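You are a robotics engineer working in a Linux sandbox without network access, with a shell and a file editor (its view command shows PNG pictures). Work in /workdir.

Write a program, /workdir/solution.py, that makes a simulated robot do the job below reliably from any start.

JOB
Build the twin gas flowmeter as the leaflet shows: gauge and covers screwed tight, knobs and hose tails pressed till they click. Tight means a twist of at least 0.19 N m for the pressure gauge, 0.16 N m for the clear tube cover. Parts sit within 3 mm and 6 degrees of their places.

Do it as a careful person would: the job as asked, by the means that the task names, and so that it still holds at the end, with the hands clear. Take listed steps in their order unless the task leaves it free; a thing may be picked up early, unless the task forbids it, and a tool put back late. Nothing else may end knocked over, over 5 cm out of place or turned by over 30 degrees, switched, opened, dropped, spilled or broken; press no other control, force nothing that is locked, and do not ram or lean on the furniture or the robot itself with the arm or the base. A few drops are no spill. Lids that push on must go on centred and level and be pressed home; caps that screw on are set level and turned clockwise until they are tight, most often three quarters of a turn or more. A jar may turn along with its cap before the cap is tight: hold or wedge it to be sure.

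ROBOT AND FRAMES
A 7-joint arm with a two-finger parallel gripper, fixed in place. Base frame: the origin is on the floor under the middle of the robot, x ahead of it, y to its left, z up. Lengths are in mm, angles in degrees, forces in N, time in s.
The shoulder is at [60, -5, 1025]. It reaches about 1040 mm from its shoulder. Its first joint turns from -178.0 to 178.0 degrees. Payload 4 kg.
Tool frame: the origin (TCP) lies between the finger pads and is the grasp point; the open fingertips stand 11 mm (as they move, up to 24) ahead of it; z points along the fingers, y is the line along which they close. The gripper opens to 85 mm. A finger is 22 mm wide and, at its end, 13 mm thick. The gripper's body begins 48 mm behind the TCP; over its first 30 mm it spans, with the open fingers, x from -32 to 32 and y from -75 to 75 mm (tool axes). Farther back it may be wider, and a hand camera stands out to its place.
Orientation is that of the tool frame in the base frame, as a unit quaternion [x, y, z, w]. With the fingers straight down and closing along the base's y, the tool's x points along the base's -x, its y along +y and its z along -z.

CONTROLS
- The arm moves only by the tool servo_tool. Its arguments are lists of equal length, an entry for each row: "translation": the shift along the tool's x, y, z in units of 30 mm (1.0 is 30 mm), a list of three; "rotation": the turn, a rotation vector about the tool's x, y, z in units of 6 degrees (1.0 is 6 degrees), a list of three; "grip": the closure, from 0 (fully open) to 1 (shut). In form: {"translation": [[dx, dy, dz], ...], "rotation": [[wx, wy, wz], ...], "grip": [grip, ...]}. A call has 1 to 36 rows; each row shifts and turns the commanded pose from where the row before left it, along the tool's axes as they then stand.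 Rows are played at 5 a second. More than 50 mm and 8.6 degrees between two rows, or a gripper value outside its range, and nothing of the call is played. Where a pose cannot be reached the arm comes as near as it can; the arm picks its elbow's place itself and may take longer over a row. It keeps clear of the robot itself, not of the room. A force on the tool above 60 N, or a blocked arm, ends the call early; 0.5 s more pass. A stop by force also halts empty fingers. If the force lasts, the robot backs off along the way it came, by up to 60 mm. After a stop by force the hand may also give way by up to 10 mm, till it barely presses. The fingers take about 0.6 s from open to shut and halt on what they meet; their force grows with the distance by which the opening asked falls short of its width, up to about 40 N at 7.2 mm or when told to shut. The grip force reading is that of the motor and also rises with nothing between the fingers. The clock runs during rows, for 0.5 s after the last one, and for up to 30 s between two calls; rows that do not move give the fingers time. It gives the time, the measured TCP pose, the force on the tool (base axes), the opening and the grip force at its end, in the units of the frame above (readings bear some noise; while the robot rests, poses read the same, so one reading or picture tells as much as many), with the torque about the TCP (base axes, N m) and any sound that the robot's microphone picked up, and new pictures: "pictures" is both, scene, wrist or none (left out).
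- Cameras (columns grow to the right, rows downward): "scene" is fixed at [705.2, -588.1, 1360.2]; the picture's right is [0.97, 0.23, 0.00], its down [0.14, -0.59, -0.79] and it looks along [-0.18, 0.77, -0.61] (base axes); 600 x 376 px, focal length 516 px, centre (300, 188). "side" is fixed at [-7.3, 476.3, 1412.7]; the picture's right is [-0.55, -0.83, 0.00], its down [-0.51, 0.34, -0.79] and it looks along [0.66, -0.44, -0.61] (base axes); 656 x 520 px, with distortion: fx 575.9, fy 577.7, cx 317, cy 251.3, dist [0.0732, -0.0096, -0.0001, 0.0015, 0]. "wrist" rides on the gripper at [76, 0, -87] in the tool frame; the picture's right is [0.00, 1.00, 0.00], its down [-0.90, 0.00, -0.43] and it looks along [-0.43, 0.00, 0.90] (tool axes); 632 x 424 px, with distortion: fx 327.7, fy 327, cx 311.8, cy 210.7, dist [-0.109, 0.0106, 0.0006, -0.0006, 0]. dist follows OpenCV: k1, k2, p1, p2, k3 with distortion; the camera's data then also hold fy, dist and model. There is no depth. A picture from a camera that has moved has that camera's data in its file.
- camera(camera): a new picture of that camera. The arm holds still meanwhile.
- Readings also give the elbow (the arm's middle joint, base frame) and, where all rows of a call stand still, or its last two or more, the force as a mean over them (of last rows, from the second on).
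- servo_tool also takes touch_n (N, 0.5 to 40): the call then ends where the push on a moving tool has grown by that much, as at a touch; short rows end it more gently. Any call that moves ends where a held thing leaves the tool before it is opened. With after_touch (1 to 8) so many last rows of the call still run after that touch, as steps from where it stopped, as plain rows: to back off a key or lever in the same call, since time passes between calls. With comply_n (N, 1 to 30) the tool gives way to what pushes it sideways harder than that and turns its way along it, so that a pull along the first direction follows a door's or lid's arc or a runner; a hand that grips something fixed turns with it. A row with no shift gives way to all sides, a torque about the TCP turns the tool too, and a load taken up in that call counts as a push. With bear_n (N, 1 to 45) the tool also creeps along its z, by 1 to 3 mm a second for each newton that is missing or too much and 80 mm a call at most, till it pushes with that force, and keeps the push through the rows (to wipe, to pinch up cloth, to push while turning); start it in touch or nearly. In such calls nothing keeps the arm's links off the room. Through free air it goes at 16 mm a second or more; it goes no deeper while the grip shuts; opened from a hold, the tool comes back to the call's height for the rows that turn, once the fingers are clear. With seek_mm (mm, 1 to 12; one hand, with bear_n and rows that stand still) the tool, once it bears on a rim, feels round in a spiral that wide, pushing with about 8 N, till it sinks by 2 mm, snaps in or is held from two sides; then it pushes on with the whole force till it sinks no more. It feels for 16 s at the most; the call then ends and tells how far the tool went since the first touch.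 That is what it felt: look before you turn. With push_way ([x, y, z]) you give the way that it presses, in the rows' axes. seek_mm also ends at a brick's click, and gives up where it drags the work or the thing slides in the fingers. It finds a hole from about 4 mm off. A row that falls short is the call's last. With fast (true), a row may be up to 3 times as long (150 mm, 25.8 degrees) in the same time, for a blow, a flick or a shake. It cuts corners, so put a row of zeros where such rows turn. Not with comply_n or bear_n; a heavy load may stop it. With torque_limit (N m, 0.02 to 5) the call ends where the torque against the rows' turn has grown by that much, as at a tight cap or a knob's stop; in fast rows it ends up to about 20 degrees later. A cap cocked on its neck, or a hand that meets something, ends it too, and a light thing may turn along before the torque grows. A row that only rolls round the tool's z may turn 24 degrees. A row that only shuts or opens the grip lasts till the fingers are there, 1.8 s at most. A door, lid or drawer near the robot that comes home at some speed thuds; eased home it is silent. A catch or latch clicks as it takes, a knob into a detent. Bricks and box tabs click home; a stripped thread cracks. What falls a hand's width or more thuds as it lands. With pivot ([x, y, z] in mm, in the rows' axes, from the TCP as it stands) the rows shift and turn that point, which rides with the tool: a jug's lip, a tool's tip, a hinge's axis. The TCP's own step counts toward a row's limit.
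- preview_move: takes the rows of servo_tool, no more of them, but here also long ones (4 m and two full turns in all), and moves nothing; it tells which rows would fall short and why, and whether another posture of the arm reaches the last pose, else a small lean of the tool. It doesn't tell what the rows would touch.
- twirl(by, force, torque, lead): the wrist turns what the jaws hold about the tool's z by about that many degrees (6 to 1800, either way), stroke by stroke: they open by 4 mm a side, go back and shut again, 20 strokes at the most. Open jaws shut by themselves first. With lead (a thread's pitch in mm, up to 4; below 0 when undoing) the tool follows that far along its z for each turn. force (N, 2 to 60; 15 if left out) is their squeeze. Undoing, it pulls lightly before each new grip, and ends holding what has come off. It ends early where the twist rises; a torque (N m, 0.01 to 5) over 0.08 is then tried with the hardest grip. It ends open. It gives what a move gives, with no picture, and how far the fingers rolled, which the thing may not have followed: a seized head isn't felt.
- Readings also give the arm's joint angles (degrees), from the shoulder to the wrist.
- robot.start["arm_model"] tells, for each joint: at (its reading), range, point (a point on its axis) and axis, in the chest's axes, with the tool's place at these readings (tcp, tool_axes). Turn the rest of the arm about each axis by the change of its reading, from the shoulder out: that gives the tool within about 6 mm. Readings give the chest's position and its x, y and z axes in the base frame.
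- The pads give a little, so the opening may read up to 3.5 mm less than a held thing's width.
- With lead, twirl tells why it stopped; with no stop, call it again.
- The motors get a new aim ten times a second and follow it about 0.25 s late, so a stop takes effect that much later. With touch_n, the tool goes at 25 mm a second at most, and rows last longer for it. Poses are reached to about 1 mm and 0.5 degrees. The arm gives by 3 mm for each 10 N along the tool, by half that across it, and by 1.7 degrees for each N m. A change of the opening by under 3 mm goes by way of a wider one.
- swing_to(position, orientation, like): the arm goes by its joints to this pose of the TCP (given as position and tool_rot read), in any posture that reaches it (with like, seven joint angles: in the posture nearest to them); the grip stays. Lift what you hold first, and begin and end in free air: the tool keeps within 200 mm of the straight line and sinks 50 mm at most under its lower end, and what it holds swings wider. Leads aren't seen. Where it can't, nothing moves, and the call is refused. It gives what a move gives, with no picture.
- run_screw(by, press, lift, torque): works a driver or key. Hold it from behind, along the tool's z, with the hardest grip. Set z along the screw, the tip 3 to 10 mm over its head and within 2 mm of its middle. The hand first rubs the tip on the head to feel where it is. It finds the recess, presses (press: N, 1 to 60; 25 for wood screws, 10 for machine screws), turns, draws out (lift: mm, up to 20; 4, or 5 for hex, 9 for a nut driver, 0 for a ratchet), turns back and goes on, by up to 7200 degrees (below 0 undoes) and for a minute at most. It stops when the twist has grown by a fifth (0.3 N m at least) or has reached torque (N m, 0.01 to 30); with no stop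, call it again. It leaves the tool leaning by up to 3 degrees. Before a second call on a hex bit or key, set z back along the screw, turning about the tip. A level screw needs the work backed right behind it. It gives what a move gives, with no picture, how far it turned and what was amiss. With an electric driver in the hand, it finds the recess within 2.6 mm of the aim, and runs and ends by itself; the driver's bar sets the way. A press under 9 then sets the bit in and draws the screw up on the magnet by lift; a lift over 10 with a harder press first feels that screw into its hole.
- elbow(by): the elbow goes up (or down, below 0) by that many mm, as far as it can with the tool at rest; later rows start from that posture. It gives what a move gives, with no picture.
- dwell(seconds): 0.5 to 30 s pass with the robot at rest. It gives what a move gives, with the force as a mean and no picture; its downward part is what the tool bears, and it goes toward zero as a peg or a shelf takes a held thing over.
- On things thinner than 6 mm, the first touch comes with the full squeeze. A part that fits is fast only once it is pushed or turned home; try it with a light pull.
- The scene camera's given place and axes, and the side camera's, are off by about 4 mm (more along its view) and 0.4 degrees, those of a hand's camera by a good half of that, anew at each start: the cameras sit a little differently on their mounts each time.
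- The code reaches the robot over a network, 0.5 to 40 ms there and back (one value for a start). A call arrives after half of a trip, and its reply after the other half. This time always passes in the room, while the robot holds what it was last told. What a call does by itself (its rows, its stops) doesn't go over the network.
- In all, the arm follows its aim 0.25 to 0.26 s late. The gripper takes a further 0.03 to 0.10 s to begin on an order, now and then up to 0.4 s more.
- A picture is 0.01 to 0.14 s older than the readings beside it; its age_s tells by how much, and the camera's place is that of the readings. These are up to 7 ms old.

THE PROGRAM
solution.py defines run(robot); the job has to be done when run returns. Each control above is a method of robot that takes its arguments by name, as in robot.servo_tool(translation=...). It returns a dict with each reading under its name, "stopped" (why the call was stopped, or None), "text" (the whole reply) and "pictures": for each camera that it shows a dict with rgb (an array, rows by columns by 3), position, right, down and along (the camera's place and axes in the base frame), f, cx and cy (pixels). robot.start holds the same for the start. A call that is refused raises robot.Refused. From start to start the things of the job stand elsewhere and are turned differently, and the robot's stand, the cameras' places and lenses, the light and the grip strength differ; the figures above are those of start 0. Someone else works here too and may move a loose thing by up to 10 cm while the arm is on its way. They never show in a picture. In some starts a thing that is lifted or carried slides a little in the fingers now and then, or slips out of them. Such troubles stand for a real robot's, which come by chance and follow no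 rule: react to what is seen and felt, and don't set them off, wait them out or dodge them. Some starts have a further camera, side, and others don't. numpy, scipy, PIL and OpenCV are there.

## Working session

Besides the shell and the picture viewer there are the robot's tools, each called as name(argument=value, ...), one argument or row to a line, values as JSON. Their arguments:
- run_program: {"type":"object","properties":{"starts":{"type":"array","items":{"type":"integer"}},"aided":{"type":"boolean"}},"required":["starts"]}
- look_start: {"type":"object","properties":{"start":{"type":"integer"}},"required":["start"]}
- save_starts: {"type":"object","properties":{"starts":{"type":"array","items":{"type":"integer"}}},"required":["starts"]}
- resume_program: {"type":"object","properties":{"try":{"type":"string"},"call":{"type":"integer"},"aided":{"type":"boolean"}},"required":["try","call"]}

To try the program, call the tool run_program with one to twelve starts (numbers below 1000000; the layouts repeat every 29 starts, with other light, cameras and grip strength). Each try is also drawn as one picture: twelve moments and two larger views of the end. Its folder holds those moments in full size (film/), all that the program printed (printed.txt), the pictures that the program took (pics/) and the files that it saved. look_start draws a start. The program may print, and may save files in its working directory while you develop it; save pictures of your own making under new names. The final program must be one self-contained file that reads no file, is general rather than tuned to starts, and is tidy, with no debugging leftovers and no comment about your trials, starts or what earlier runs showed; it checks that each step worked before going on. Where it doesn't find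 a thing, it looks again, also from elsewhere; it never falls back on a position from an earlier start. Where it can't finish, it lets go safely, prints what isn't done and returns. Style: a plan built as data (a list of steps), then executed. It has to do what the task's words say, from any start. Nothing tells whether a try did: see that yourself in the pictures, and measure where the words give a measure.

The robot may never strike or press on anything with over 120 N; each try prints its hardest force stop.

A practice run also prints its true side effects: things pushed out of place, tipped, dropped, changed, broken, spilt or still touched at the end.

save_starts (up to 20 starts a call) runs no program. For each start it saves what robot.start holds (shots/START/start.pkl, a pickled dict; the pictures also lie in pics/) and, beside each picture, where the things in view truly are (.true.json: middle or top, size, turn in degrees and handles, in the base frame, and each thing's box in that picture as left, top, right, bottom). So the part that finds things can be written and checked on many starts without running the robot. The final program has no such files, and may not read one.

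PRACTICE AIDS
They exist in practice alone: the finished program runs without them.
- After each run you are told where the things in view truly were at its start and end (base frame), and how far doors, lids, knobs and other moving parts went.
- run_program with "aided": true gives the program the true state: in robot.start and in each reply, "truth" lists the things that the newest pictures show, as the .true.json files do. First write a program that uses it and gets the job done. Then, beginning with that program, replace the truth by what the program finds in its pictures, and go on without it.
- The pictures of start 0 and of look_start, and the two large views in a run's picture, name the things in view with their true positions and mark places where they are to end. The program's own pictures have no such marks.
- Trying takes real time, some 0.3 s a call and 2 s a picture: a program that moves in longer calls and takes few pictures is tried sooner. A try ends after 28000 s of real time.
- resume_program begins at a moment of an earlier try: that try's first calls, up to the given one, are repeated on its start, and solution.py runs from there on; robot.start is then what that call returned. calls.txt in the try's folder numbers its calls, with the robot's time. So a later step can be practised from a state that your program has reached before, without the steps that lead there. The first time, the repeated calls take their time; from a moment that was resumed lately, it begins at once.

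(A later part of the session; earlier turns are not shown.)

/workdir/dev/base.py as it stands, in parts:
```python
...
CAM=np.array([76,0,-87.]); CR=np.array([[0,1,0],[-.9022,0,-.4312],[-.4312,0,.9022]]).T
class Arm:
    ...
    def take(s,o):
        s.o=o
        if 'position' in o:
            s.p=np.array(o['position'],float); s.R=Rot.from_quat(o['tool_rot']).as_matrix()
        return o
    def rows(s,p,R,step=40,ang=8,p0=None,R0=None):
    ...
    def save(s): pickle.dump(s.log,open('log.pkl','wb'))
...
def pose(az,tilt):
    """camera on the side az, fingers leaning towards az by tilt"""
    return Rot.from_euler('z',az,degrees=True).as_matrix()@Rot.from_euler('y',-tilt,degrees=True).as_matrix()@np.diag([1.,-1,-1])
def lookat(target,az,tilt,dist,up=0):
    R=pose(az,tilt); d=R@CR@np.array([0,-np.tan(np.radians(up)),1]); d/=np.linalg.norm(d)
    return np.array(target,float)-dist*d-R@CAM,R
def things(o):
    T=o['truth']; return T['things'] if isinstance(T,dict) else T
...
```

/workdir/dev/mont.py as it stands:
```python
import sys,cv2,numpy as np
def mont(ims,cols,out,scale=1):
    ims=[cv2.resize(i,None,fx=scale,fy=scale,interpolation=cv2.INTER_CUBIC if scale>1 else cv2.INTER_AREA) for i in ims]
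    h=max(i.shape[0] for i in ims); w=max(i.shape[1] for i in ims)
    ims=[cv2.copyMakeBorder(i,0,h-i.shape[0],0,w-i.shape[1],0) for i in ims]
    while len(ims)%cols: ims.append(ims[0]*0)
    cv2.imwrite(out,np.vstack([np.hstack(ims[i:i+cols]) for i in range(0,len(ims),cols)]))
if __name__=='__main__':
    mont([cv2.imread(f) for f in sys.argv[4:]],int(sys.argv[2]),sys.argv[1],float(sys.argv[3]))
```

```bash
cd /workdir; cat > dev/base2.py <<'E'
from base import *
class Arm2(Arm):
    def swing(s,p,R,like=None):
        p=np.array(p,float)
        if like is None:
            az=np.degrees(np.arctan2(p[1],p[0]-60)); x=R[:,0]; rel=(np.degrees(np.arctan2(x[1],x[0]))-az+180)%360-180
            like=[-az,45,0,65,0,55,rel]
        o=s.take(s.r.swing_to(position=p.tolist(),orientation=Rot.from_matrix(R).as_quat().tolist(),like=like))
        s.cp,s.cR=p.copy(),R.copy()
        print('swing',p.round(1),'err',(s.p-p).round(2),'t',o['t'],o['joint angles'],o['stopped'])
    def go(s,p,R=None,grip=None,step=40,ang=8,hold=0,quiet=False,**k):
        p=np.array(p,float); R=s.cR if R is None else R
        if grip is not None: s.grip=grip
        T,W=s.rows(p,R,step,ang,s.cp,s.cR)
        T+=[[0,0,0]]*hold; W+=[[0,0,0]]*hold
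        for i in range(0,len(T),36):
            o=s.take(s.r.servo_tool(translation=T[i:i+36],rotation=W[i:i+36],grip=[s.grip]*len(T[i:i+36]),**k))
            if o['stopped']: break
        if o['stopped']:
            d=p-s.cp; u=np.clip((s.p-s.cp)@d/max(d@d,1e-9),0,1)
            s.cp=s.cp+u*d; s.cR=s.cR@Rot.from_rotvec(Rot.from_matrix(s.cR.T@R).as_rotvec()*u).as_matrix()
        else: s.cp,s.cR=p.copy(),R.copy()
        extra=[l for l in o['text'].split('\n') if l.split(':')[0] not in ('t','position','tool_rot','contact_force','ft_torque','finger_gap','gripper_force','joint angles','elbow','chest position','chest axes',"joints allow a turn about the tool's z of")]
        if not quiet: print('go',p.round(1),'err',(s.p-p).round(2),np.degrees(Rot.from_matrix(s.R@R.T).as_rotvec()).round(2),'F',o['contact_force'],o['ft_torque'],'gap',o['finger_gap'],o['gripper_force'],'t',o['t'],extra)
        return o
    def pic(s,name='',cam='wrist'):
        d=Arm.pic(s,name,cam); d.update(cp=s.cp.copy(),cR=s.cR.copy(),q=s.o.get('joint angles')); return d
E
cat > solution.py <<'E'
import sys; sys.path.insert(0,'/workdir/dev')
from base2 import *
def run(robot):
    a=Arm2(robot); T=things(robot.start)
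    b=[t for t in T if t['name']=='gas block'][0]; c=np.array(b['centre'])
    a.swing([560,50,1050],pose(0,15))
    rng=np.random.default_rng(0)
    p,R=lookat(c+[0,0,15],-46,20,170,5)
    a.swing(p+[0,0,100],R)
    for i in range(8):
        a.go(p+rng.normal(size=3)*8+[0,0,10],R,quiet=True); a.go(p,R,hold=2); a.pic('rep')
    for i in range(8):
        a.go(p+[.3*(i+1),0,0],R,hold=2); a.pic('step')
    for az,tilt,dist in ((0,20,170),(44,20,170),(90,10,170),(135,0,170),(-46,20,170),(-90,10,170),(-136,0,170),(-46,60,190),(0,65,210),(-46,0,170),(44,-10,180),(0,25,300),(0,25,400)):
        p,R=lookat(c+[0,0,15],az,tilt,dist,5); a.go(a.cp+[0,0,80],quiet=True)
        try: a.swing(p+[0,0,80],R)
        except robot.Refused as e: print(e); continue
        a.go(p,R,hold=2); d=a.pic('block')
    a.save()
E
```

```text
(no output)
```

run_program(
  starts=[0],
  aided=true,
)

```text
start 0: the program ran to its end; ended at 124 s after 94 calls; force stops 0; side effects: none; picture: runs/006_start0/film.png
truly, at the start (base frame, mm): gas block middle [676.0, -46.0, 768.0], turned -136.0 degrees; rubber seal cup middle [559.0, 185.0, 769.0], turned -60.0 degrees; scale tube middle [524.0, 318.0, 784.0], turned -51.0 degrees; red float middle [583.0, -3.0, 749.0], turned -136.0 degrees; white tube stopper middle [501.0, 17.0, 750.0], turned 44.0 degrees; rubber seal cup middle [456.0, 288.0, 769.0], turned 7.0 degrees; scale tube middle [565.0, 268.0, 784.0], turned -51.0 degrees; red float middle [632.0, 54.0, 749.0], turned 154.0 degrees; white tube stopper middle [767.0, 148.0, 750.0], turned 28.0 degrees; pressure gauge middle [399.0, 175.0, 776.0], turned -51.0 degrees; clear tube cover middle [496.0, 224.0, 811.0], turned -4.0 degrees; green valve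 knob middle [456.0, 348.0, 769.0], turned 176.0 degrees; brass hose tail middle [637.0, 136.0, 760.0], turned 123.0 degrees; clear tube cover middle [620.0, 213.0, 811.0], turned -9.0 degrees; green valve knob middle [377.0, 253.0, 769.0], turned 146.0 degrees; brass hose tail middle [811.0, 98.0, 760.0], turned -95.0 degrees
truly, at the end (base frame, mm): gas block middle [676.0, -46.0, 768.0], turned -136.0 degrees; rubber seal cup middle [559.0, 185.0, 769.0], turned -60.0 degrees; scale tube middle [524.0, 318.0, 784.0], turned -51.0 degrees; red float middle [583.0, -3.0, 749.0], turned -136.0 degrees; white tube stopper middle [501.0, 17.0, 750.0], turned 44.0 degrees; rubber seal cup middle [456.0, 288.0, 769.0], turned 7.0 degrees; scale tube middle [565.0, 268.0, 784.0], turned -51.0 degrees; red float middle [632.0, 54.0, 749.0], turned 154.0 degrees; white tube stopper middle [767.0, 148.0, 750.0], turned 28.0 degrees; pressure gauge middle [399.0, 175.0, 776.0], turned -51.0 degrees; clear tube cover middle [496.0, 224.0, 811.0], turned -4.0 degrees; green valve knob middle [456.0, 348.0, 769.0], turned 176.0 degrees; brass hose tail middle [637.0, 136.0, 760.0], turned 123.0 degrees; clear tube cover middle [620.0, 213.0, 811.0], turned -9.0 degrees; green valve knob middle [377.0, 253.0, 769.0], turned 146.0 degrees; brass hose tail middle [811.0, 98.0, 760.0], turned -95.0 degrees
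0.02, 0.01, 0.02] gap 85.0 0.1 t 57.8 ['mean force: [0.56, -0.05, -0.54]']
swing [648.2 -17.2 925.2] err [-0.28  0.4   0.45] t 69.5 [8.7, 35.2, 3.8, 83.7, 17.7, 50.0, -62.0] None
go [648.2 -17.2 845.2] err [-1.08 -0.4  -0.25] [-0.13  0.02 -0.06] F [0.2, -0.2, -0.3] [-0.03, 0.02, 0.03] gap 85.0 0.0 t 70.8 ['mean force: [0.24, 0.23, -0.79]']
swing [676.  -17.4 931.3] err [ 0.6  -0.13 -0.45] t 74.0 [7.5, 47.8, 10.1, 55.6, 2.6, 77.3, -91.3] None
go [676.  -17.4 851.3] err [-1.   -2.23  0.95] [ 0.01  0.08 -0.01] F [0.4, 0.0, 0.3] [0.02, 0.02, 0.02] gap 85.0 0.1 t 75.3 ['mean force: [0.26, -0.09, -0.83]']
swing [687.8 -34.6 935.2] err [-0.25 -0.55  0.11] t 79.0 [-2.5, 49.4, 2.2, 50.4, -1.8, 80.4, -131.7] None
go [687.8 -34.6 855.2] err [-1.85  0.25 -0.89] [0.02 0.26 0.05] F [0.2, 0.7, -0.1] [0.02, -0.01, 0.02] gap 85.0 0.2 t 80.3 ['mean force: [0.31, 0.14, -0.76]']
swing [618.1  14.  900.4] err [-0.27 -0.29 -0.09] t 85.3 [67.7, 59.4, 63.1, 112.5, 34.5, 13.6, -109.9] None
go [618.1  14.  820.4] err [-0.37  0.21 -1.19] [ 0.04 -0.05  0.25] F [-0.1, 0.6, 0.0] [0.04, -0.02, 0.02] gap 85.0 0.0 t 86.6 ['mean force: [0.32, -0.15, -0.87]']
swing [575.7 -46.  907.3] err [-0.06 -0.3   0.55] t 95.7 [-34.6, 44.6, -31.9, 144.7, 0.1, -67.6, 24.3] None
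go [575.7 -46.  827.3] err [ 1.34  0.   -0.65] [-0.06  0.    0.1 ] F [-1.7, -0.4, -0.6] [0.0, 0.0, 0.01] gap 85.0 0.1 t 97.0 ['mean force: [-0.23, 0.02, -0.23]']
swing [664.6 -34.2 935.2] err [-0.25 -0.05 -0.29] t 105.9 [-2.2, 45.3, 2.6, 58.7, -1.9, 75.9, -41.5] None
go [664.6 -34.2 855.2] err [-1.15  1.55  0.81] [-0.04 -0.11 -0.01] F [-0.8, -0.8, -0.6] [0.01, 0.04, 0.0] gap 85.0 0.0 t 107.2 ['mean force: [0.17, 0.07, -0.54]']
swing [677.1 -44.9 945.5] err [ 0.    0.54 -0.14] t 113.3 [1.4, 54.2, 6.8, 39.7, 1.9, 93.1, 47.0] None
go [677.1 -44.9 865.5] err [-0.2   0.34 -0.34] [-0.1  -0.13  0.13] F [-0.1, -0.3, 0.1] [-0.02, 0.01, 0.05] gap 85.0 0.0 t 114.7 ['mean force: [0.12, 0.32, -0.53]']
swing [ 620.6  -46.  1051.1] err [-0.09  0.2   0.07] t 118.7 [-19.2, 19.4, -18.3, 88.5, 6.5, 48.0, -0.2] None
go [620.6 -46.  971.1] err [-1.29  2.3   0.57] [-0.2   0.04 -0.16] F [0.2, -0.4, 0.2] [-0.03, -0.01, 0.05] gap 85.0 0.0 t 120.0 ['mean force: [0.45, -0.16, -0.51]']
swing [ 612.8  -46.  1150.8] err [-0.12 -0.3   0.48] t 122.5 [-22.3, 16.7, -23.0, 74.2, 6.5, 65.4, 0.1] None
go [ 612.8  -46.  1070.8] err [-1.62  1.3  -1.92] [-0.09  0.04 -0.14] F [0.5, 0.2, 0.6] [-0.04, -0.02, -0.01] gap 85.0 0.0 t 123.8 ['mean force: [0.48, 0.27, -0.66]']
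```

```bash
cd /workdir; cat > dev/cam.py <<'E'
from base import *
class Cam:
    def __init__(s,d,pos=None,C=None):
        s.pos=np.array(d['position'],float) if pos is None else pos
        s.C=np.array([d['right'],d['down'],d['along']]).T if C is None else C
        s.K=np.array([[d['f'],0,d['cx']],[0,d.get('fy',d['f']),d['cy']],[0,0,1]]); s.k=np.array(d.get('dist',np.zeros(5)),float); s.rgb=d['rgb']
    def proj(s,P):
        q=(np.asarray(P,float)-s.pos)@s.C; x,y=q[...,0]/q[...,2],q[...,1]/q[...,2]; r=x*x+y*y; k=s.k
        g=1+k[0]*r+k[1]*r*r
        return np.stack([(x*g+2*k[2]*x*y+k[3]*(r+2*x*x))*s.K[0,0]+s.K[0,2],(y*g+k[2]*(r+2*y*y)+2*k[3]*x*y)*s.K[1,1]+s.K[1,2]],-1)
    def ray(s,uv):
        n=cv2.undistortPoints(np.array(uv,float).reshape(-1,1,2),s.K,s.k).reshape(-1,2)
        return np.c_[n,np.ones(len(n))]@s.C.T
    def onplane(s,uv,z):
        d=s.ray(uv); return s.pos+d*((z-s.pos[2])/d[:,2])[:,None]
E
python3 - <<'E'
import sys,pickle; sys.path.insert(0,'dev')
from cam import *
from mont import *
L=pickle.load(open('runs/006_start0/log.pkl','rb'))
g=lambda d:cv2.cvtColor(d['rgb'],cv2.COLOR_RGB2GRAY).astype(np.float32)
c0=Cam(L[0]); uv=np.array([[312,170.]]); P=c0.onplane(uv,785)
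m=np.zeros((424,632),np.uint8); m[70:250,120:500]=1
for d in L[:16]:
    W=np.eye(2,3,dtype=np.float32); cc,W=cv2.findTransformECC(g(L[0]),g(d),W,cv2.MOTION_AFFINE,(3,100,1e-7),m,3)
    seen=W@np.r_[uv[0],1]-uv[0]
    cc=Cam(d,d['cp']+d['cR']@CAM,d['cR']@CR); cc0=Cam(L[0],L[0]['cp']+L[0]['cR']@CAM,L[0]['cR']@CR)
    print(d['name'],'seen',(seen*.52).round(2),'reading',((Cam(d).proj(P)-uv)[0]*.52).round(2),'cmd',((cc.proj(P)-cc0.proj(P))[0]*.52).round(2),(d['p']-d['cp']).round(1),d['q'])
mont([d['rgb'][...,::-1] for d in L[16:]],4,'v/a.png',.75)
E
```

```text
rep seen [0. 0.] reading [0.01 0.01] cmd [0. 0.] [ 1.  -1.3  0.2] None
rep seen [ 0.05 -0.57] reading [ 0.07 -0.63] cmd [0. 0.] [ 0.4 -1.   0.1] None
rep seen [ 0.36 -0.92] reading [ 0.42 -1.19] cmd [0. 0.] [ 0.5 -0.5 -1. ] None
rep seen [-0.6  -1.01] reading [-0.85 -1.28] cmd [0. 0.] [-0.2 -1.1 -0.4] None
rep seen [-0.2  -1.01] reading [-0.38 -1.22] cmd [0. 0.] [-0.1 -0.6 -0. ] None
rep seen [-0.6 -1.6] reading [-0.81 -1.79] cmd [0. 0.] [-0.7 -0.9 -0.3] None
rep seen [-0.47 -1.43] reading [-0.66 -1.64] cmd [0. 0.] [-0.5 -0.8 -0.2] None
rep seen [ 0.09 -2.1 ] reading [-0.11 -2.11] cmd [0. 0.] [-0.4 -0.1 -0.2] None
step seen [ 0.47 -1.4 ] reading [ 0.23 -1.56] cmd [0.22 0.21] [ 0.   0.1 -0.1] None
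step seen [ 0.48 -1.32] reading [ 0.19 -1.47] cmd [0.44 0.43] [-0.2  0.1 -0. ] None
step seen [ 0.92 -0.98] reading [ 0.93 -1.05] cmd [0.66 0.64] [ 0.2 -0.2 -0.3] None
step seen [ 1.79 -0.5 ] reading [ 1.88 -0.4 ] cmd [0.88 0.85] [ 0.7  0.2 -0.3] None
step seen [1.28 0.38] reading [1.13 0.4 ] cmd [1.1  1.06] [ 0.4 -0.8 -0.3] None
step seen [1.28 0.36] reading [1.18 0.32] cmd [1.32 1.28] [ 0.1 -0.8 -0.3] None
step seen [1.29 0.36] reading [1.18 0.32] cmd [1.54 1.49] [-0.2 -0.8 -0.3] None
step seen [1.28 0.35] reading [1.18 0.32] cmd [1.76 1.7 ] [-0.5 -0.8 -0.3] None
```

```bash
cd /workdir; python3 - <<'E'
import sys,pickle; sys.path.insert(0,'dev')
from cam import *
from mont import *
L=pickle.load(open('runs/006_start0/log.pkl','rb'))
Rb=Rot.from_euler('z',-136,degrees=True).as_matrix(); c=np.array([676,-46,0.])
S=6
def rect(d,P):
    uv=Cam(d).proj(P@Rb.T+c).astype(np.float32); return cv2.remap(d['rgb'][...,::-1],uv[...,0],uv[...,1],cv2.INTER_CUBIC)
X,Y=np.meshgrid(np.arange(-120,120,1/S),np.arange(70,-70,-1/S))
im=rect(L[0],np.stack([X,Y,X*0+785],-1))
for x in range(-120,120,10): cv2.line(im,((x+120)*S,0),((x+120)*S,12),(0,0,255)); cv2.putText(im,str(x),((x+120)*S-12,25),0,.4,(0,0,255))
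for y in range(-70,70,10): cv2.line(im,(0,(70-y)*S),(12,(70-y)*S),(0,0,255)); cv2.putText(im,str(y),(14,(70-y)*S+4),0,.4,(0,0,255))
im2=cv2.resize(L[23]['rgb'][40:300,80:560,::-1],None,fx=3,fy=3,interpolation=cv2.INTER_CUBIC)
cv2.imwrite('v/a.png',np.vstack([im,im2]))
E
```

```text
(no output)
```

View /workdir/v/a.png

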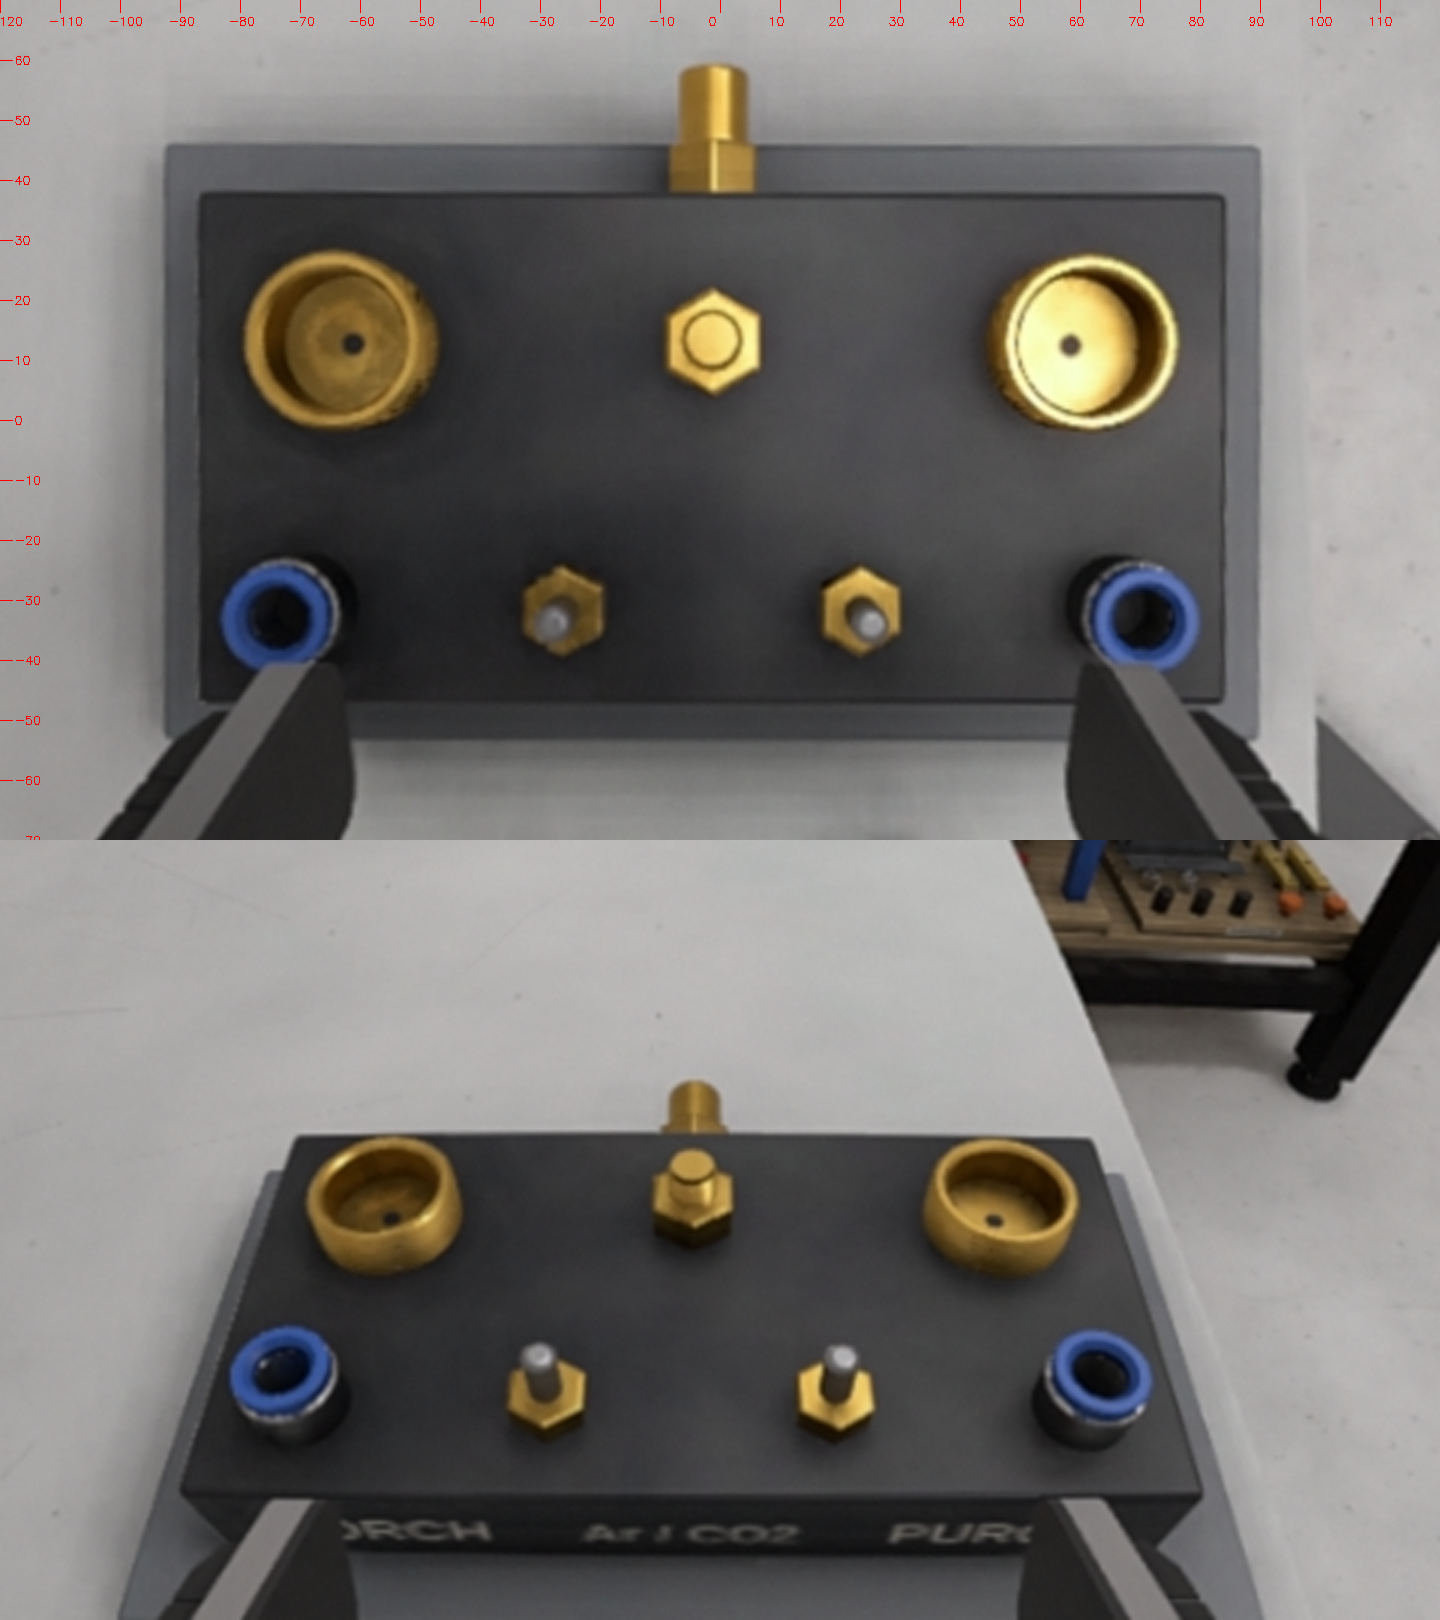

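```bash
cd /workdir; cat > dev/ba.py <<'E'
import sys,pickle; sys.path.insert(0,'/workdir/dev')
from cam import *
from mont import *
from scipy.optimize import least_squares
from scipy import ndimage as ndi
L=pickle.load(open(sys.argv[1],'rb')); L=[d for d in L if d['name']=='block']
G=dict(sx=62,sy=18,sz=788,sr=15,hz=778,hr=1.7,px=72,py=-27,pz=791,pro=9,pri=5.5,bx=90,by=45,bz=776,tx=110,ty=60,tz=748,gz=794,gr=4.8,gy=18,kx=25,ky=-27,kz=796,kr=2.3)
fixed=dict(tx=110)
keys=[k for k in G]
def circ(x,y,z,r,n=24):
    a=np.arange(n)*2*np.pi/n; N=np.c_[np.cos(a),np.sin(a),0*a]; return N*r+[x,y,z],N
def rect(x,y,z):
    u=np.linspace(-.9,.9,14); P=[];N=[]
    for s in(1,-1):
        P+=[np.c_[u*x,u*0+s*y,u*0+z],np.c_[u*0+s*x,u*y,u*0+z]]; N+=[np.tile([0,s,0],(14,1)),np.tile([s,0,0],(14,1))]
    return np.vstack(P),np.vstack(N)
def model(g):
    o=[]
    for s in(1,-1):
        o+=[('hole',*circ(s*g['sx'],g['sy'],g['hz'],g['hr'],12),'y',1),('sock',*circ(s*g['sx'],g['sy'],g['sz'],g['sr']),'y',-1),
            ('port',*circ(s*g['px'],g['py'],g['pz'],g['pro']),'b',-1),('pin',*circ(s*g['px'],g['py'],g['pz'],g['pri']),'b',1),('stem',*circ(s*g['kx'],g['ky'],g['kz'],g['kr'],12),'B',-1)]
    o+=[('body',*rect(g['bx'],g['by'],g['bz']),'l',1),('plate',*rect(g['tx'],g['ty'],g['tz']),'l',1),('stud',*circ(0,g['gy'],g['gz'],g['gr']),'l',-1)]
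    return o
def unpack(x):
    g=dict(zip(keys,x[9:])); return x[:2],x[2],x[3:6],x[6:9],g
MODE=sys.argv[2]
def cam(d,t,w):
    C=np.array([d['right'],d['down'],d['along']]).T; R=C@CR.T
    base=d['p']+R@CAM if MODE=='tool' else np.array(d['position'])
    return Cam(d,base+R@t,C@Rot.from_rotvec(np.radians(w)).as_matrix())
def world(x,P): return P@Rot.from_euler('z',x[2],degrees=True).as_matrix().T+[x[0],x[1],0]
yaw=-136; x=np.r_[676+4.5*np.sin(np.radians(yaw)),-46-4.5*np.cos(np.radians(yaw)),yaw,np.zeros(6),[G[k] for k in keys]]; x0=x.copy()
def chan(d,c):
    f=d['rgb'].astype(np.float32)
    return {'y':f[...,0]*.6+f[...,1]*.4,'b':f[...,2]-f[...,0]*.5,'l':f.mean(2),'B':f[...,2]}[c]
for it,w in enumerate((7,6,4,3,2,2,2)):
    M=[]; _,_,t,ww,g=unpack(x); mod=model(g)
    for vi,d in enumerate(L):
        c=cam(d,t,ww)
        for mi,(n,P,N,ch,sg) in enumerate(mod):
            Pw=world(x,P); Nw=world(x,P+N*.1)-Pw; Tw=np.cross([0,0,1],Nw)
            uv=c.proj(Pw); tt=c.proj(Pw+Tw)-uv; nn=np.c_[tt[:,1],-tt[:,0]]; nn/=np.linalg.norm(nn,axis=1)[:,None]; nn*=np.sign(((c.proj(Pw+Nw)-uv)*nn).sum(1))[:,None]
            v=c.pos-Pw; v/=np.linalg.norm(v,axis=1)[:,None]; face=(v*Nw).sum(1)*10
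            ok=(uv[:,1]<255)|((abs(uv[:,0]-312)<100)&(uv[:,1]<400)); ok&=(uv[:,1]>5)&(uv[:,0]>5)&(uv[:,0]<626)
            if n in('sock','body','plate','port','stem','stud'): ok&=face<.03
            if n=='pin': ok&=face>-.03
            if n=='hole': ok&=v[:,2]>.8
            if it<2 and n in('stem','stud','hole'): ok&=False
            s=np.arange(-w-1,w+1.01,.25); pts=uv[:,None]+nn[:,None]*s[None,:,None]
            pr=ndi.map_coordinates(chan(d,ch),[pts[...,1],pts[...,0]],order=1); gr=ndi.gaussian_filter1d(pr,2.5,axis=1,order=1)*sg*4
            k=gr[:,4:-4].argmax(1)+4; i=np.arange(len(k)); a,b,e=gr[i,k-1],gr[i,k],gr[i,k+1]
            off=s[k]+.25*.5*(a-e)/np.minimum(a-2*b+e,-1e-6); ok&=(b>5)&(b>=a)&(b>=e)
            if ok.any(): M.append((vi,mi,ok,(uv+nn*off[:,None])[ok],nn[ok]))
    def res(x,split=False):
        _,_,t,ww,g=unpack(x); mod=[world(x,m[1]) for m in model(g)]; cs=[cam(d,t,ww) for d in L]
        r=[((cs[vi].proj(mod[mi][ok])-q)*nn).sum(1) for vi,mi,ok,q,nn in M]
        return r if split else np.concatenate(r+[(x-x0)*(.02 if it>1 else np.r_[np.ones(9)*.02,np.ones(len(keys))*1])])
    x=least_squares(res,x,loss='cauchy',f_scale=.5 if it>1 else 2,max_nfev=15).x
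r=res(x,True); print(x[:9].round(2)); print({k:round(float(v),2) for k,v in unpack(x)[4].items()})
print('per view',[round(float(np.median(abs(np.concatenate([q for q,m in zip(r,M) if m[0]==v])))),2) for v in range(len(L))])
print('per feat',[(mod[v][0],round(float(np.median(abs(np.concatenate([q for q,m in zip(r,M) if m[1]==v])))),2)) for v in range(len(mod))])
ims=[]
for d in L:
    _,_,t,ww,g=unpack(x); c=cam(d,t,ww); im=cv2.resize(d['rgb'][...,::-1],None,fx=2,fy=2,interpolation=cv2.INTER_CUBIC)
    for m in model(g):
        for u in c.proj(world(x,m[1])): cv2.circle(im,tuple(((u+.5)*2-.5).round().astype(int).tolist()),1,(0,255,0),-1)
    ims.append(im[:600,200:1100])
mont([ims[i] for i in(0,4,7,8)],2,'/workdir/v/a.png')
E
python3 dev/ba.py runs/006_start0/log.pkl cam;python3 dev/ba.py runs/006_start0/log.pkl tool
```

```text
[ 672.04  -41.97 -136.01    0.53    0.88   -0.94   -0.26    0.16   -0.12]
{'sx': 62.27, 'sy': 18.09, 'sz': 788.55, 'sr': 14.24, 'hz': 778.96, 'hr': 1.8, 'px': 70.26, 'py': -27.1, 'pz': 791.13, 'pro': 8.71, 'pri': 5.3, 'bx': 90.08, 'by': 44.87, 'bz': 777.51, 'tx': 110.42, 'ty': 60.2, 'tz': 751.22, 'gz': 794.72, 'gr': 3.84, 'gy': 18.01, 'kx': 25.07, 'ky': -27.06, 'kz': 796.33, 'kr': 1.75}
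per view [0.23, 0.19, 0.17, 0.19, 0.27, 0.22, 0.49, 0.2, 0.23, 0.33, 0.26, 0.19, 0.22]
per feat [('hole', 0.21), ('sock', 0.23), ('port', 0.23), ('pin', 0.24), ('stem', 0.44), ('hole', 0.14), ('sock', 0.37), ('port', 0.26), ('pin', 0.28), ('stem', 0.59), ('body', 0.2), ('plate', 0.16), ('stud', 0.27)]
[ 672.86  -43.05 -136.13    0.53    0.96   -1.12   -0.28    0.14    0.01]
{'sx': 62.41, 'sy': 18.11, 'sz': 788.92, 'sr': 14.16, 'hz': 779.1, 'hr': 1.81, 'px': 70.39, 'py': -27.12, 'pz': 791.3, 'pro': 8.73, 'pri': 5.28, 'bx': 90.15, 'by': 44.92, 'bz': 777.81, 'tx': 110.57, 'ty': 60.27, 'tz': 751.41, 'gz': 795.06, 'gr': 3.82, 'gy': 18.05, 'kx': 25.18, 'ky': -27.13, 'kz': 796.81, 'kr': 1.64}
per view [0.2, 0.17, 0.15, 0.23, 0.17, 0.18, 0.29, 0.19, 0.28, 0.24, 0.18, 0.2, 0.2]
per feat [('hole', 0.14), ('sock', 0.2), ('port', 0.26), ('pin', 0.23), ('stem', 0.4), ('hole', 0.14), ('sock', 0.36), ('port', 0.21), ('pin', 0.28), ('stem', 0.47), ('body', 0.16), ('plate', 0.16), ('stud', 0.26)]
```

```bash
cd /workdir; python3 - <<'E'
import sys,pickle; sys.path.insert(0,'dev')
from cam import *
for run in ('004','005','006'):
  L=pickle.load(open(f'runs/{run}_start0/log.pkl','rb'))
  for d in L[-13:]:
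    C=np.array([d['right'],d['down'],d['along']]).T; R=C@CR.T
    print(run,d['p'],(d['position']-d['p']-R@CAM).round(2),np.degrees(Rot.from_matrix(R@d['R'].T).as_rotvec()).round(2))
E
```

```text
004 [650.4 251.6 998.2] [-0.55  1.65 -0.08] [ 0.09 -0.02  0.02]
004 [ 701.1  327.8 1001. ] [-0.86  1.37  0.11] [ 0.03 -0.11  0.04]
004 [670.2 -50.  867.7] [-0.5   1.2  -0.17] [-0.03 -0.05 -0.04]
004 [671.3 -43.8 867.8] [-0.71  0.96 -0.25] [ 0.12 -0.04  0.04]
004 [671.2 -44.1 867.8] [-0.66  1.04 -0.34] [ 0.17 -0.    0.05]
004 [692.  -26.7 870.3] [-0.78  1.33 -0.47] [-0.07  0.05 -0.05]
004 [636.8 -82.9 848.4] [-0.75  1.28  0.22] [ 0.04  0.01 -0.02]
004 [511.5  20.3 797.1] [-0.74  1.12 -0.18] [ 0.07 -0.07  0.04]
004 [595.    0.2 796.6] [-0.77  1.34  0.01] [0.03 0.04 0.03]
004 [650.  141.5 827.8] [-0.65  1.14 -0.19] [ 0.03  0.02 -0.02]
005 [666.1 -36.  879.7] [-0.7   1.01 -0.26] [ 0.03  0.03 -0.11]
005 [666.2 -37.2 878.5] [-0.57  1.56 -0.05] [ 0.1  -0.04  0.05]
005 [665.6 -38.3 878.7] [-0.69  1.33 -0.25] [ 0.05  0.02 -0.12]
005 [664.2 -38.6 878.6] [-0.71  1.22 -0.39] [ 0.02  0.03 -0.09]
005 [621.8 -98.3 833.7] [-0.69  1.03 -0.48] [ 0.17 -0.06 -0.04]
005 [621.  -46.3 970. ] [-0.93  1.11 -0.22] [ 0.01 -0.13  0.03]
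005 [ 613.7  -46.1 1072.6] [-0.85  1.06 -0.41] [-0.01 -0.12  0.05]
005 [570.6  69.8 899.5] [-1.21  1.22 -0.43] [ 0.05 -0.07  0.  ]
005 [570.8  70.6 899.5] [-0.92  1.33 -0.45] [ 0.13 -0.11  0.  ]
005 [570.2  70.4 900.3] [-1.23  0.92 -0.26] [ 0.08 -0.15  0.05]
005 [569.9  70.1 899. ] [-0.88  1.34 -0.48] [ 0.01 -0.14  0.08]
005 [569.4  70.  900.5] [-0.91  1.3  -0.03] [ 0.13 -0.1   0.05]
005 [570.2  70.7 900.7] [-0.94  1.3  -0.18] [ 0.02 -0.11 -0.09]
006 [635.7 -45.9 845. ] [-0.75  1.29 -0.24] [-0.02 -0.12 -0.  ]
006 [647.8 -73.6 845.4] [-0.86  0.98 -0.48] [ 0.07 -0.08  0.02]
006 [676.2 -74.4 852. ] [-0.94  0.88 -0.39] [ 0.11 -0.13 -0.01]
006 [686.4 -55.9 854.7] [-0.71  1.02 -0.13] [ 0.18  0.02 -0.02]
006 [647.1 -17.6 845. ] [-0.97  0.99 -0.25] [ 0.09 -0.01  0.07]
006 [675.  -19.6 852.2] [-0.8   1.4  -0.09] [-0.04 -0.06 -0.02]
006 [685.9 -34.4 854.3] [-0.47  1.51 -0.11] [ 0.13 -0.09  0.05]
006 [617.7  14.2 819.2] [-0.85  1.11 -0.45] [-0.01 -0.11  0.  ]
006 [577.  -46.  826.6] [-0.92  1.26 -0.53] [ 0.03 -0.14  0.05]
006 [663.5 -32.7 856. ] [-1.17  0.96 -0.38] [ 0.09 -0.15 -0.03]
006 [676.9 -44.6 865.2] [-0.83  0.81 -0.3 ] [ 0.09 -0.09 -0.04]
006 [619.3 -43.7 971.7] [-1.22  1.05 -0.45] [ 0.12 -0.19 -0.01]
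006 [ 611.2  -44.7 1068.9] [-0.87  1.18 -0.44] [ 0.03 -0.17 -0.03]
```

```bash
cd /workdir; cat > solution.py <<'E'
import sys; sys.path.insert(0,'/workdir/dev')
from base2 import *
def run(robot):
    a=Arm2(robot); T=things(robot.start)
    a.swing([560,50,1050],pose(0,15))
    def view(t,az,tilt,dist,up=0,grip=0.0):
        p,R=lookat(t['centre'],az,tilt,dist,up); a.go([*a.cp[:2],1000],quiet=True)
        try: a.swing([*p[:2],1000],R)
        except robot.Refused as e: print(e); return
        a.go(p,R,hold=2,grip=grip,quiet=True); d=a.pic(t['name']); d['thing']=t; print(t['name'],p.round(),a.o.get('stopped'))
    g=lambda n:[t for t in T if t['name']==n]
    for t in g('white tube stopper'):
        if t['tilt']:
            for az in(0,70,140): view(t,az,15,135,0)
            view(t,90,50,150,5)
    t=sorted(g('brass hose tail'),key=lambda t:-t['centre'][0])[0]; view(t,100,60,135,20); view(t,-30,0,135,0)
    t=sorted(g('red float'),key=lambda t:-t['centre'][0])[0]; view(t,80,60,135,20)
    view(g('pressure gauge')[0],110,60,170,25)
    t=sorted(g('green valve knob'),key=lambda t:t['centre'][0])[0]; view(t,110,50,170,20)
    t=sorted(g('rubber seal cup'),key=lambda t:t['centre'][1])[0]; view(t,90,25,150,0); view(t,90,50,150,15)
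    t=sorted(g('scale tube'),key=lambda t:t['centre'][1])[0]; view(t,0,25,230,0);view(t,0,0,230,0)
    t=sorted(g('clear tube cover'),key=lambda t:t['centre'][1])[0]; view(t,60,60,230,15)
    a.save()
E
```

```text
(no output)
```

run_program(
  starts=[6],
  aided=true,
)

```text
start 6: the program ran to its end; ended at 93 s after 53 calls; force stops 1, the hardest at 67 N; side effects: none; picture: runs/007_start6/film.png
truly, at the start (base frame, mm): gas block middle [718.0, 37.0, 768.0], turned -176.0 degrees; rubber seal cup middle [520.0, 147.0, 769.0], turned 132.0 degrees; scale tube middle [554.0, 392.0, 784.0], turned -44.0 degrees; red float middle [602.0, 130.0, 749.0], turned -141.0 degrees; white tube stopper middle [459.0, 142.0, 750.0], turned 140.0 degrees; rubber seal cup middle [622.0, 264.0, 769.0], turned -157.0 degrees; scale tube middle [600.0, 348.0, 784.0], turned -44.0 degrees; red float middle [389.0, 168.0, 749.0], turned 8.0 degrees; white tube stopper middle [651.0, 398.0, 750.0], turned -154.0 degrees; pressure gauge middle [448.0, 235.0, 776.0], turned -44.0 degrees; clear tube cover middle [522.0, 433.0, 811.0], turned -150.0 degrees; green valve knob middle [508.0, 222.0, 769.0], turned 137.0 degrees; brass hose tail middle [351.0, 205.0, 760.0], turned -117.0 degrees; clear tube cover middle [544.0, 308.0, 811.0], turned 137.0 degrees; green valve knob middle [553.0, 248.0, 769.0], turned -137.0 degrees; brass hose tail middle [741.0, 229.0, 760.0], turned -26.0 degrees
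truly, at the end (base frame, mm): gas block middle [718.0, 37.0, 768.0], turned -176.0 degrees; rubber seal cup middle [521.0, 149.0, 769.0], turned 129.0 degrees; scale tube middle [554.0, 392.0, 784.0], turned -44.0 degrees; red float middle [602.0, 130.0, 749.0], turned -141.0 degrees; white tube stopper middle [459.0, 142.0, 750.0], turned 140.0 degrees; rubber seal cup middle [622.0, 264.0, 769.0], turned -157.0 degrees; scale tube middle [600.0, 348.0, 784.0], turned -44.0 degrees; red float middle [389.0, 168.0, 749.0], turned 8.0 degrees; white tube stopper middle [651.0, 398.0, 750.0], turned -154.0 degrees; pressure gauge middle [448.0, 235.0, 776.0], turned -44.0 degrees; clear tube cover middle [522.0, 433.0, 811.0], turned -150.0 degrees; green valve knob middle [508.0, 222.0, 769.0], turned 137.0 degrees; brass hose tail middle [351.0, 205.0, 760.0], turned -117.0 degrees; clear tube cover middle [544.0, 308.0, 811.0], turned 137.0 degrees; green valve knob middle [553.0, 248.0, 769.0], turned -137.0 degrees; brass hose tail middle [741.0, 229.0, 760.0], turned -26.0 degrees
swing [ 560.   50. 1050.] err [ 0.3 -0.4 -0.1] t 8.5 [-9.7, 18.0, -22.2, 87.7, 10.6, 61.0, -14.7] None
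swing [ 432.8  142.  1000. ] err [-0.21  0.3   0.4 ] t 11.0 [2.0, 7.6, -26.6, 110.5, 13.6, 50.0, -35.5] None
white tube stopper [433. 142. 779.] None
swing [ 450.   117.4 1000. ] err [-0.14  0.11 -0.4 ] t 20.4 [-22.5, 14.6, -36.0, 103.8, -4.7, 56.4, 60.0] None
white tube stopper [450. 117. 779.] None
swing [ 479.1  125.2 1000. ] err [ 0.14 -0.07 -0.3 ] t 28.2 [-7.2, 29.0, -25.1, 81.8, -0.7, 80.0, 124.2] None
white tube stopper [479. 125. 779.] None
swing [ 459.   86. 1000.] err [-0.6  -0.43  0.2 ] t 34.4 [-44.4, 30.7, -34.1, 103.2, -34.8, 67.6, 120.9] None
white tube stopper [459.  86. 766.] None
it found no way there; nothing moved
it found no way there; nothing moved
swing [ 589.4   58.6 1000. ] err [ 0.39 -0.    0.  ] t 41.1 [-44.3, 46.9, -38.0, 85.3, -36.4, 66.1, 113.2] None
red float [589.  59. 718.] None
swing [ 485.3  132.5 1000. ] err [0.1  0.29 0.3 ] t 47.3 [-30.7, 45.4, -31.0, 84.5, -32.3, 83.8, 124.7] None
pressure gauge [485. 133. 753.] None
swing [ 542.6  126.8 1000. ] err [ 0.07 -0.24 -0.7 ] t 52.8 [-24.9, 47.0, -30.6, 71.2, -24.6, 85.8, 115.7] None
green valve knob [543. 127. 776.] None
swing [ 520.   116.3 1000. ] err [-0.1   0.08  0.4 ] t 58.4 [-17.3, 26.2, -23.0, 89.2, -16.5, 65.7, 93.3] None
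rubber seal cup [520. 116. 808.] None
swing [ 520.    69.5 1000. ] err [-0.5   0.23  0.  ] t 63.7 [-38.7, 36.9, -29.9, 90.8, -33.1, 71.8, 117.1] None
rubber seal cup [520.  69. 771.] None
swing [ 570.1  348.  1000. ] err [-0.28  0.3  -0.2 ] t 77.7 [17.7, 39.1, -46.1, 76.5, 52.3, 66.8, -72.0] None
scale tube [570. 348. 903.] None
swing [ 623.2  348.  1000. ] err [-0.18  0.2  -0.3 ] t 83.3 [25.8, 59.5, -36.1, 22.2, 31.2, 101.9, -38.9] None
scale tube [623. 348. 905.] None
swing [ 475.3  189.  1000. ] err [-0.08  0.42  0.  ] t 91.8 [-61.4, 49.4, -83.7, 130.9, 18.9, 0.9, 41.4] None
clear tube cover [475. 189. 851.] None
```

```bash
cd /workdir; python3 - <<'E'
import sys,pickle; sys.path.insert(0,'dev')
from cam import *
from mont import *
L=pickle.load(open('runs/007_start6/log.pkl','rb'))
ims=[]
for d in L:
    t=d['thing']; c=Cam(d); P=np.array(t['centre']); v=P-c.pos; D=np.linalg.norm(v); v/=D
    r=np.cross(v,[0,0,1]); r/=np.linalg.norm(r); u=np.cross(r,v)
    h={'clear tube cover':70,'scale tube':40,'pressure gauge':30}.get(t['name'],20); n=460
    X,Y=np.meshgrid(np.linspace(-h,h,n),np.linspace(h,-h,n))
    uv=c.proj(P+X[...,None]*r+Y[...,None]*u).astype(np.float32); im=cv2.remap(d['rgb'][...,::-1],uv[...,0],uv[...,1],cv2.INTER_CUBIC)
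    for x in range(-h,h,5): k=int((x+h)/2/h*n); cv2.line(im,(k,n-8),(k,n),(0,0,255)); cv2.line(im,(0,k),(8,k),(0,0,255))
    cv2.putText(im,'%.0f deg, %.0f mm'%(np.degrees(np.arccos(-v[2])),D),(10,20),0,.6,(0,0,255))
    ims.append(im)
mont(ims,4,'v/a.png')
E
```

```text
(no output)
```

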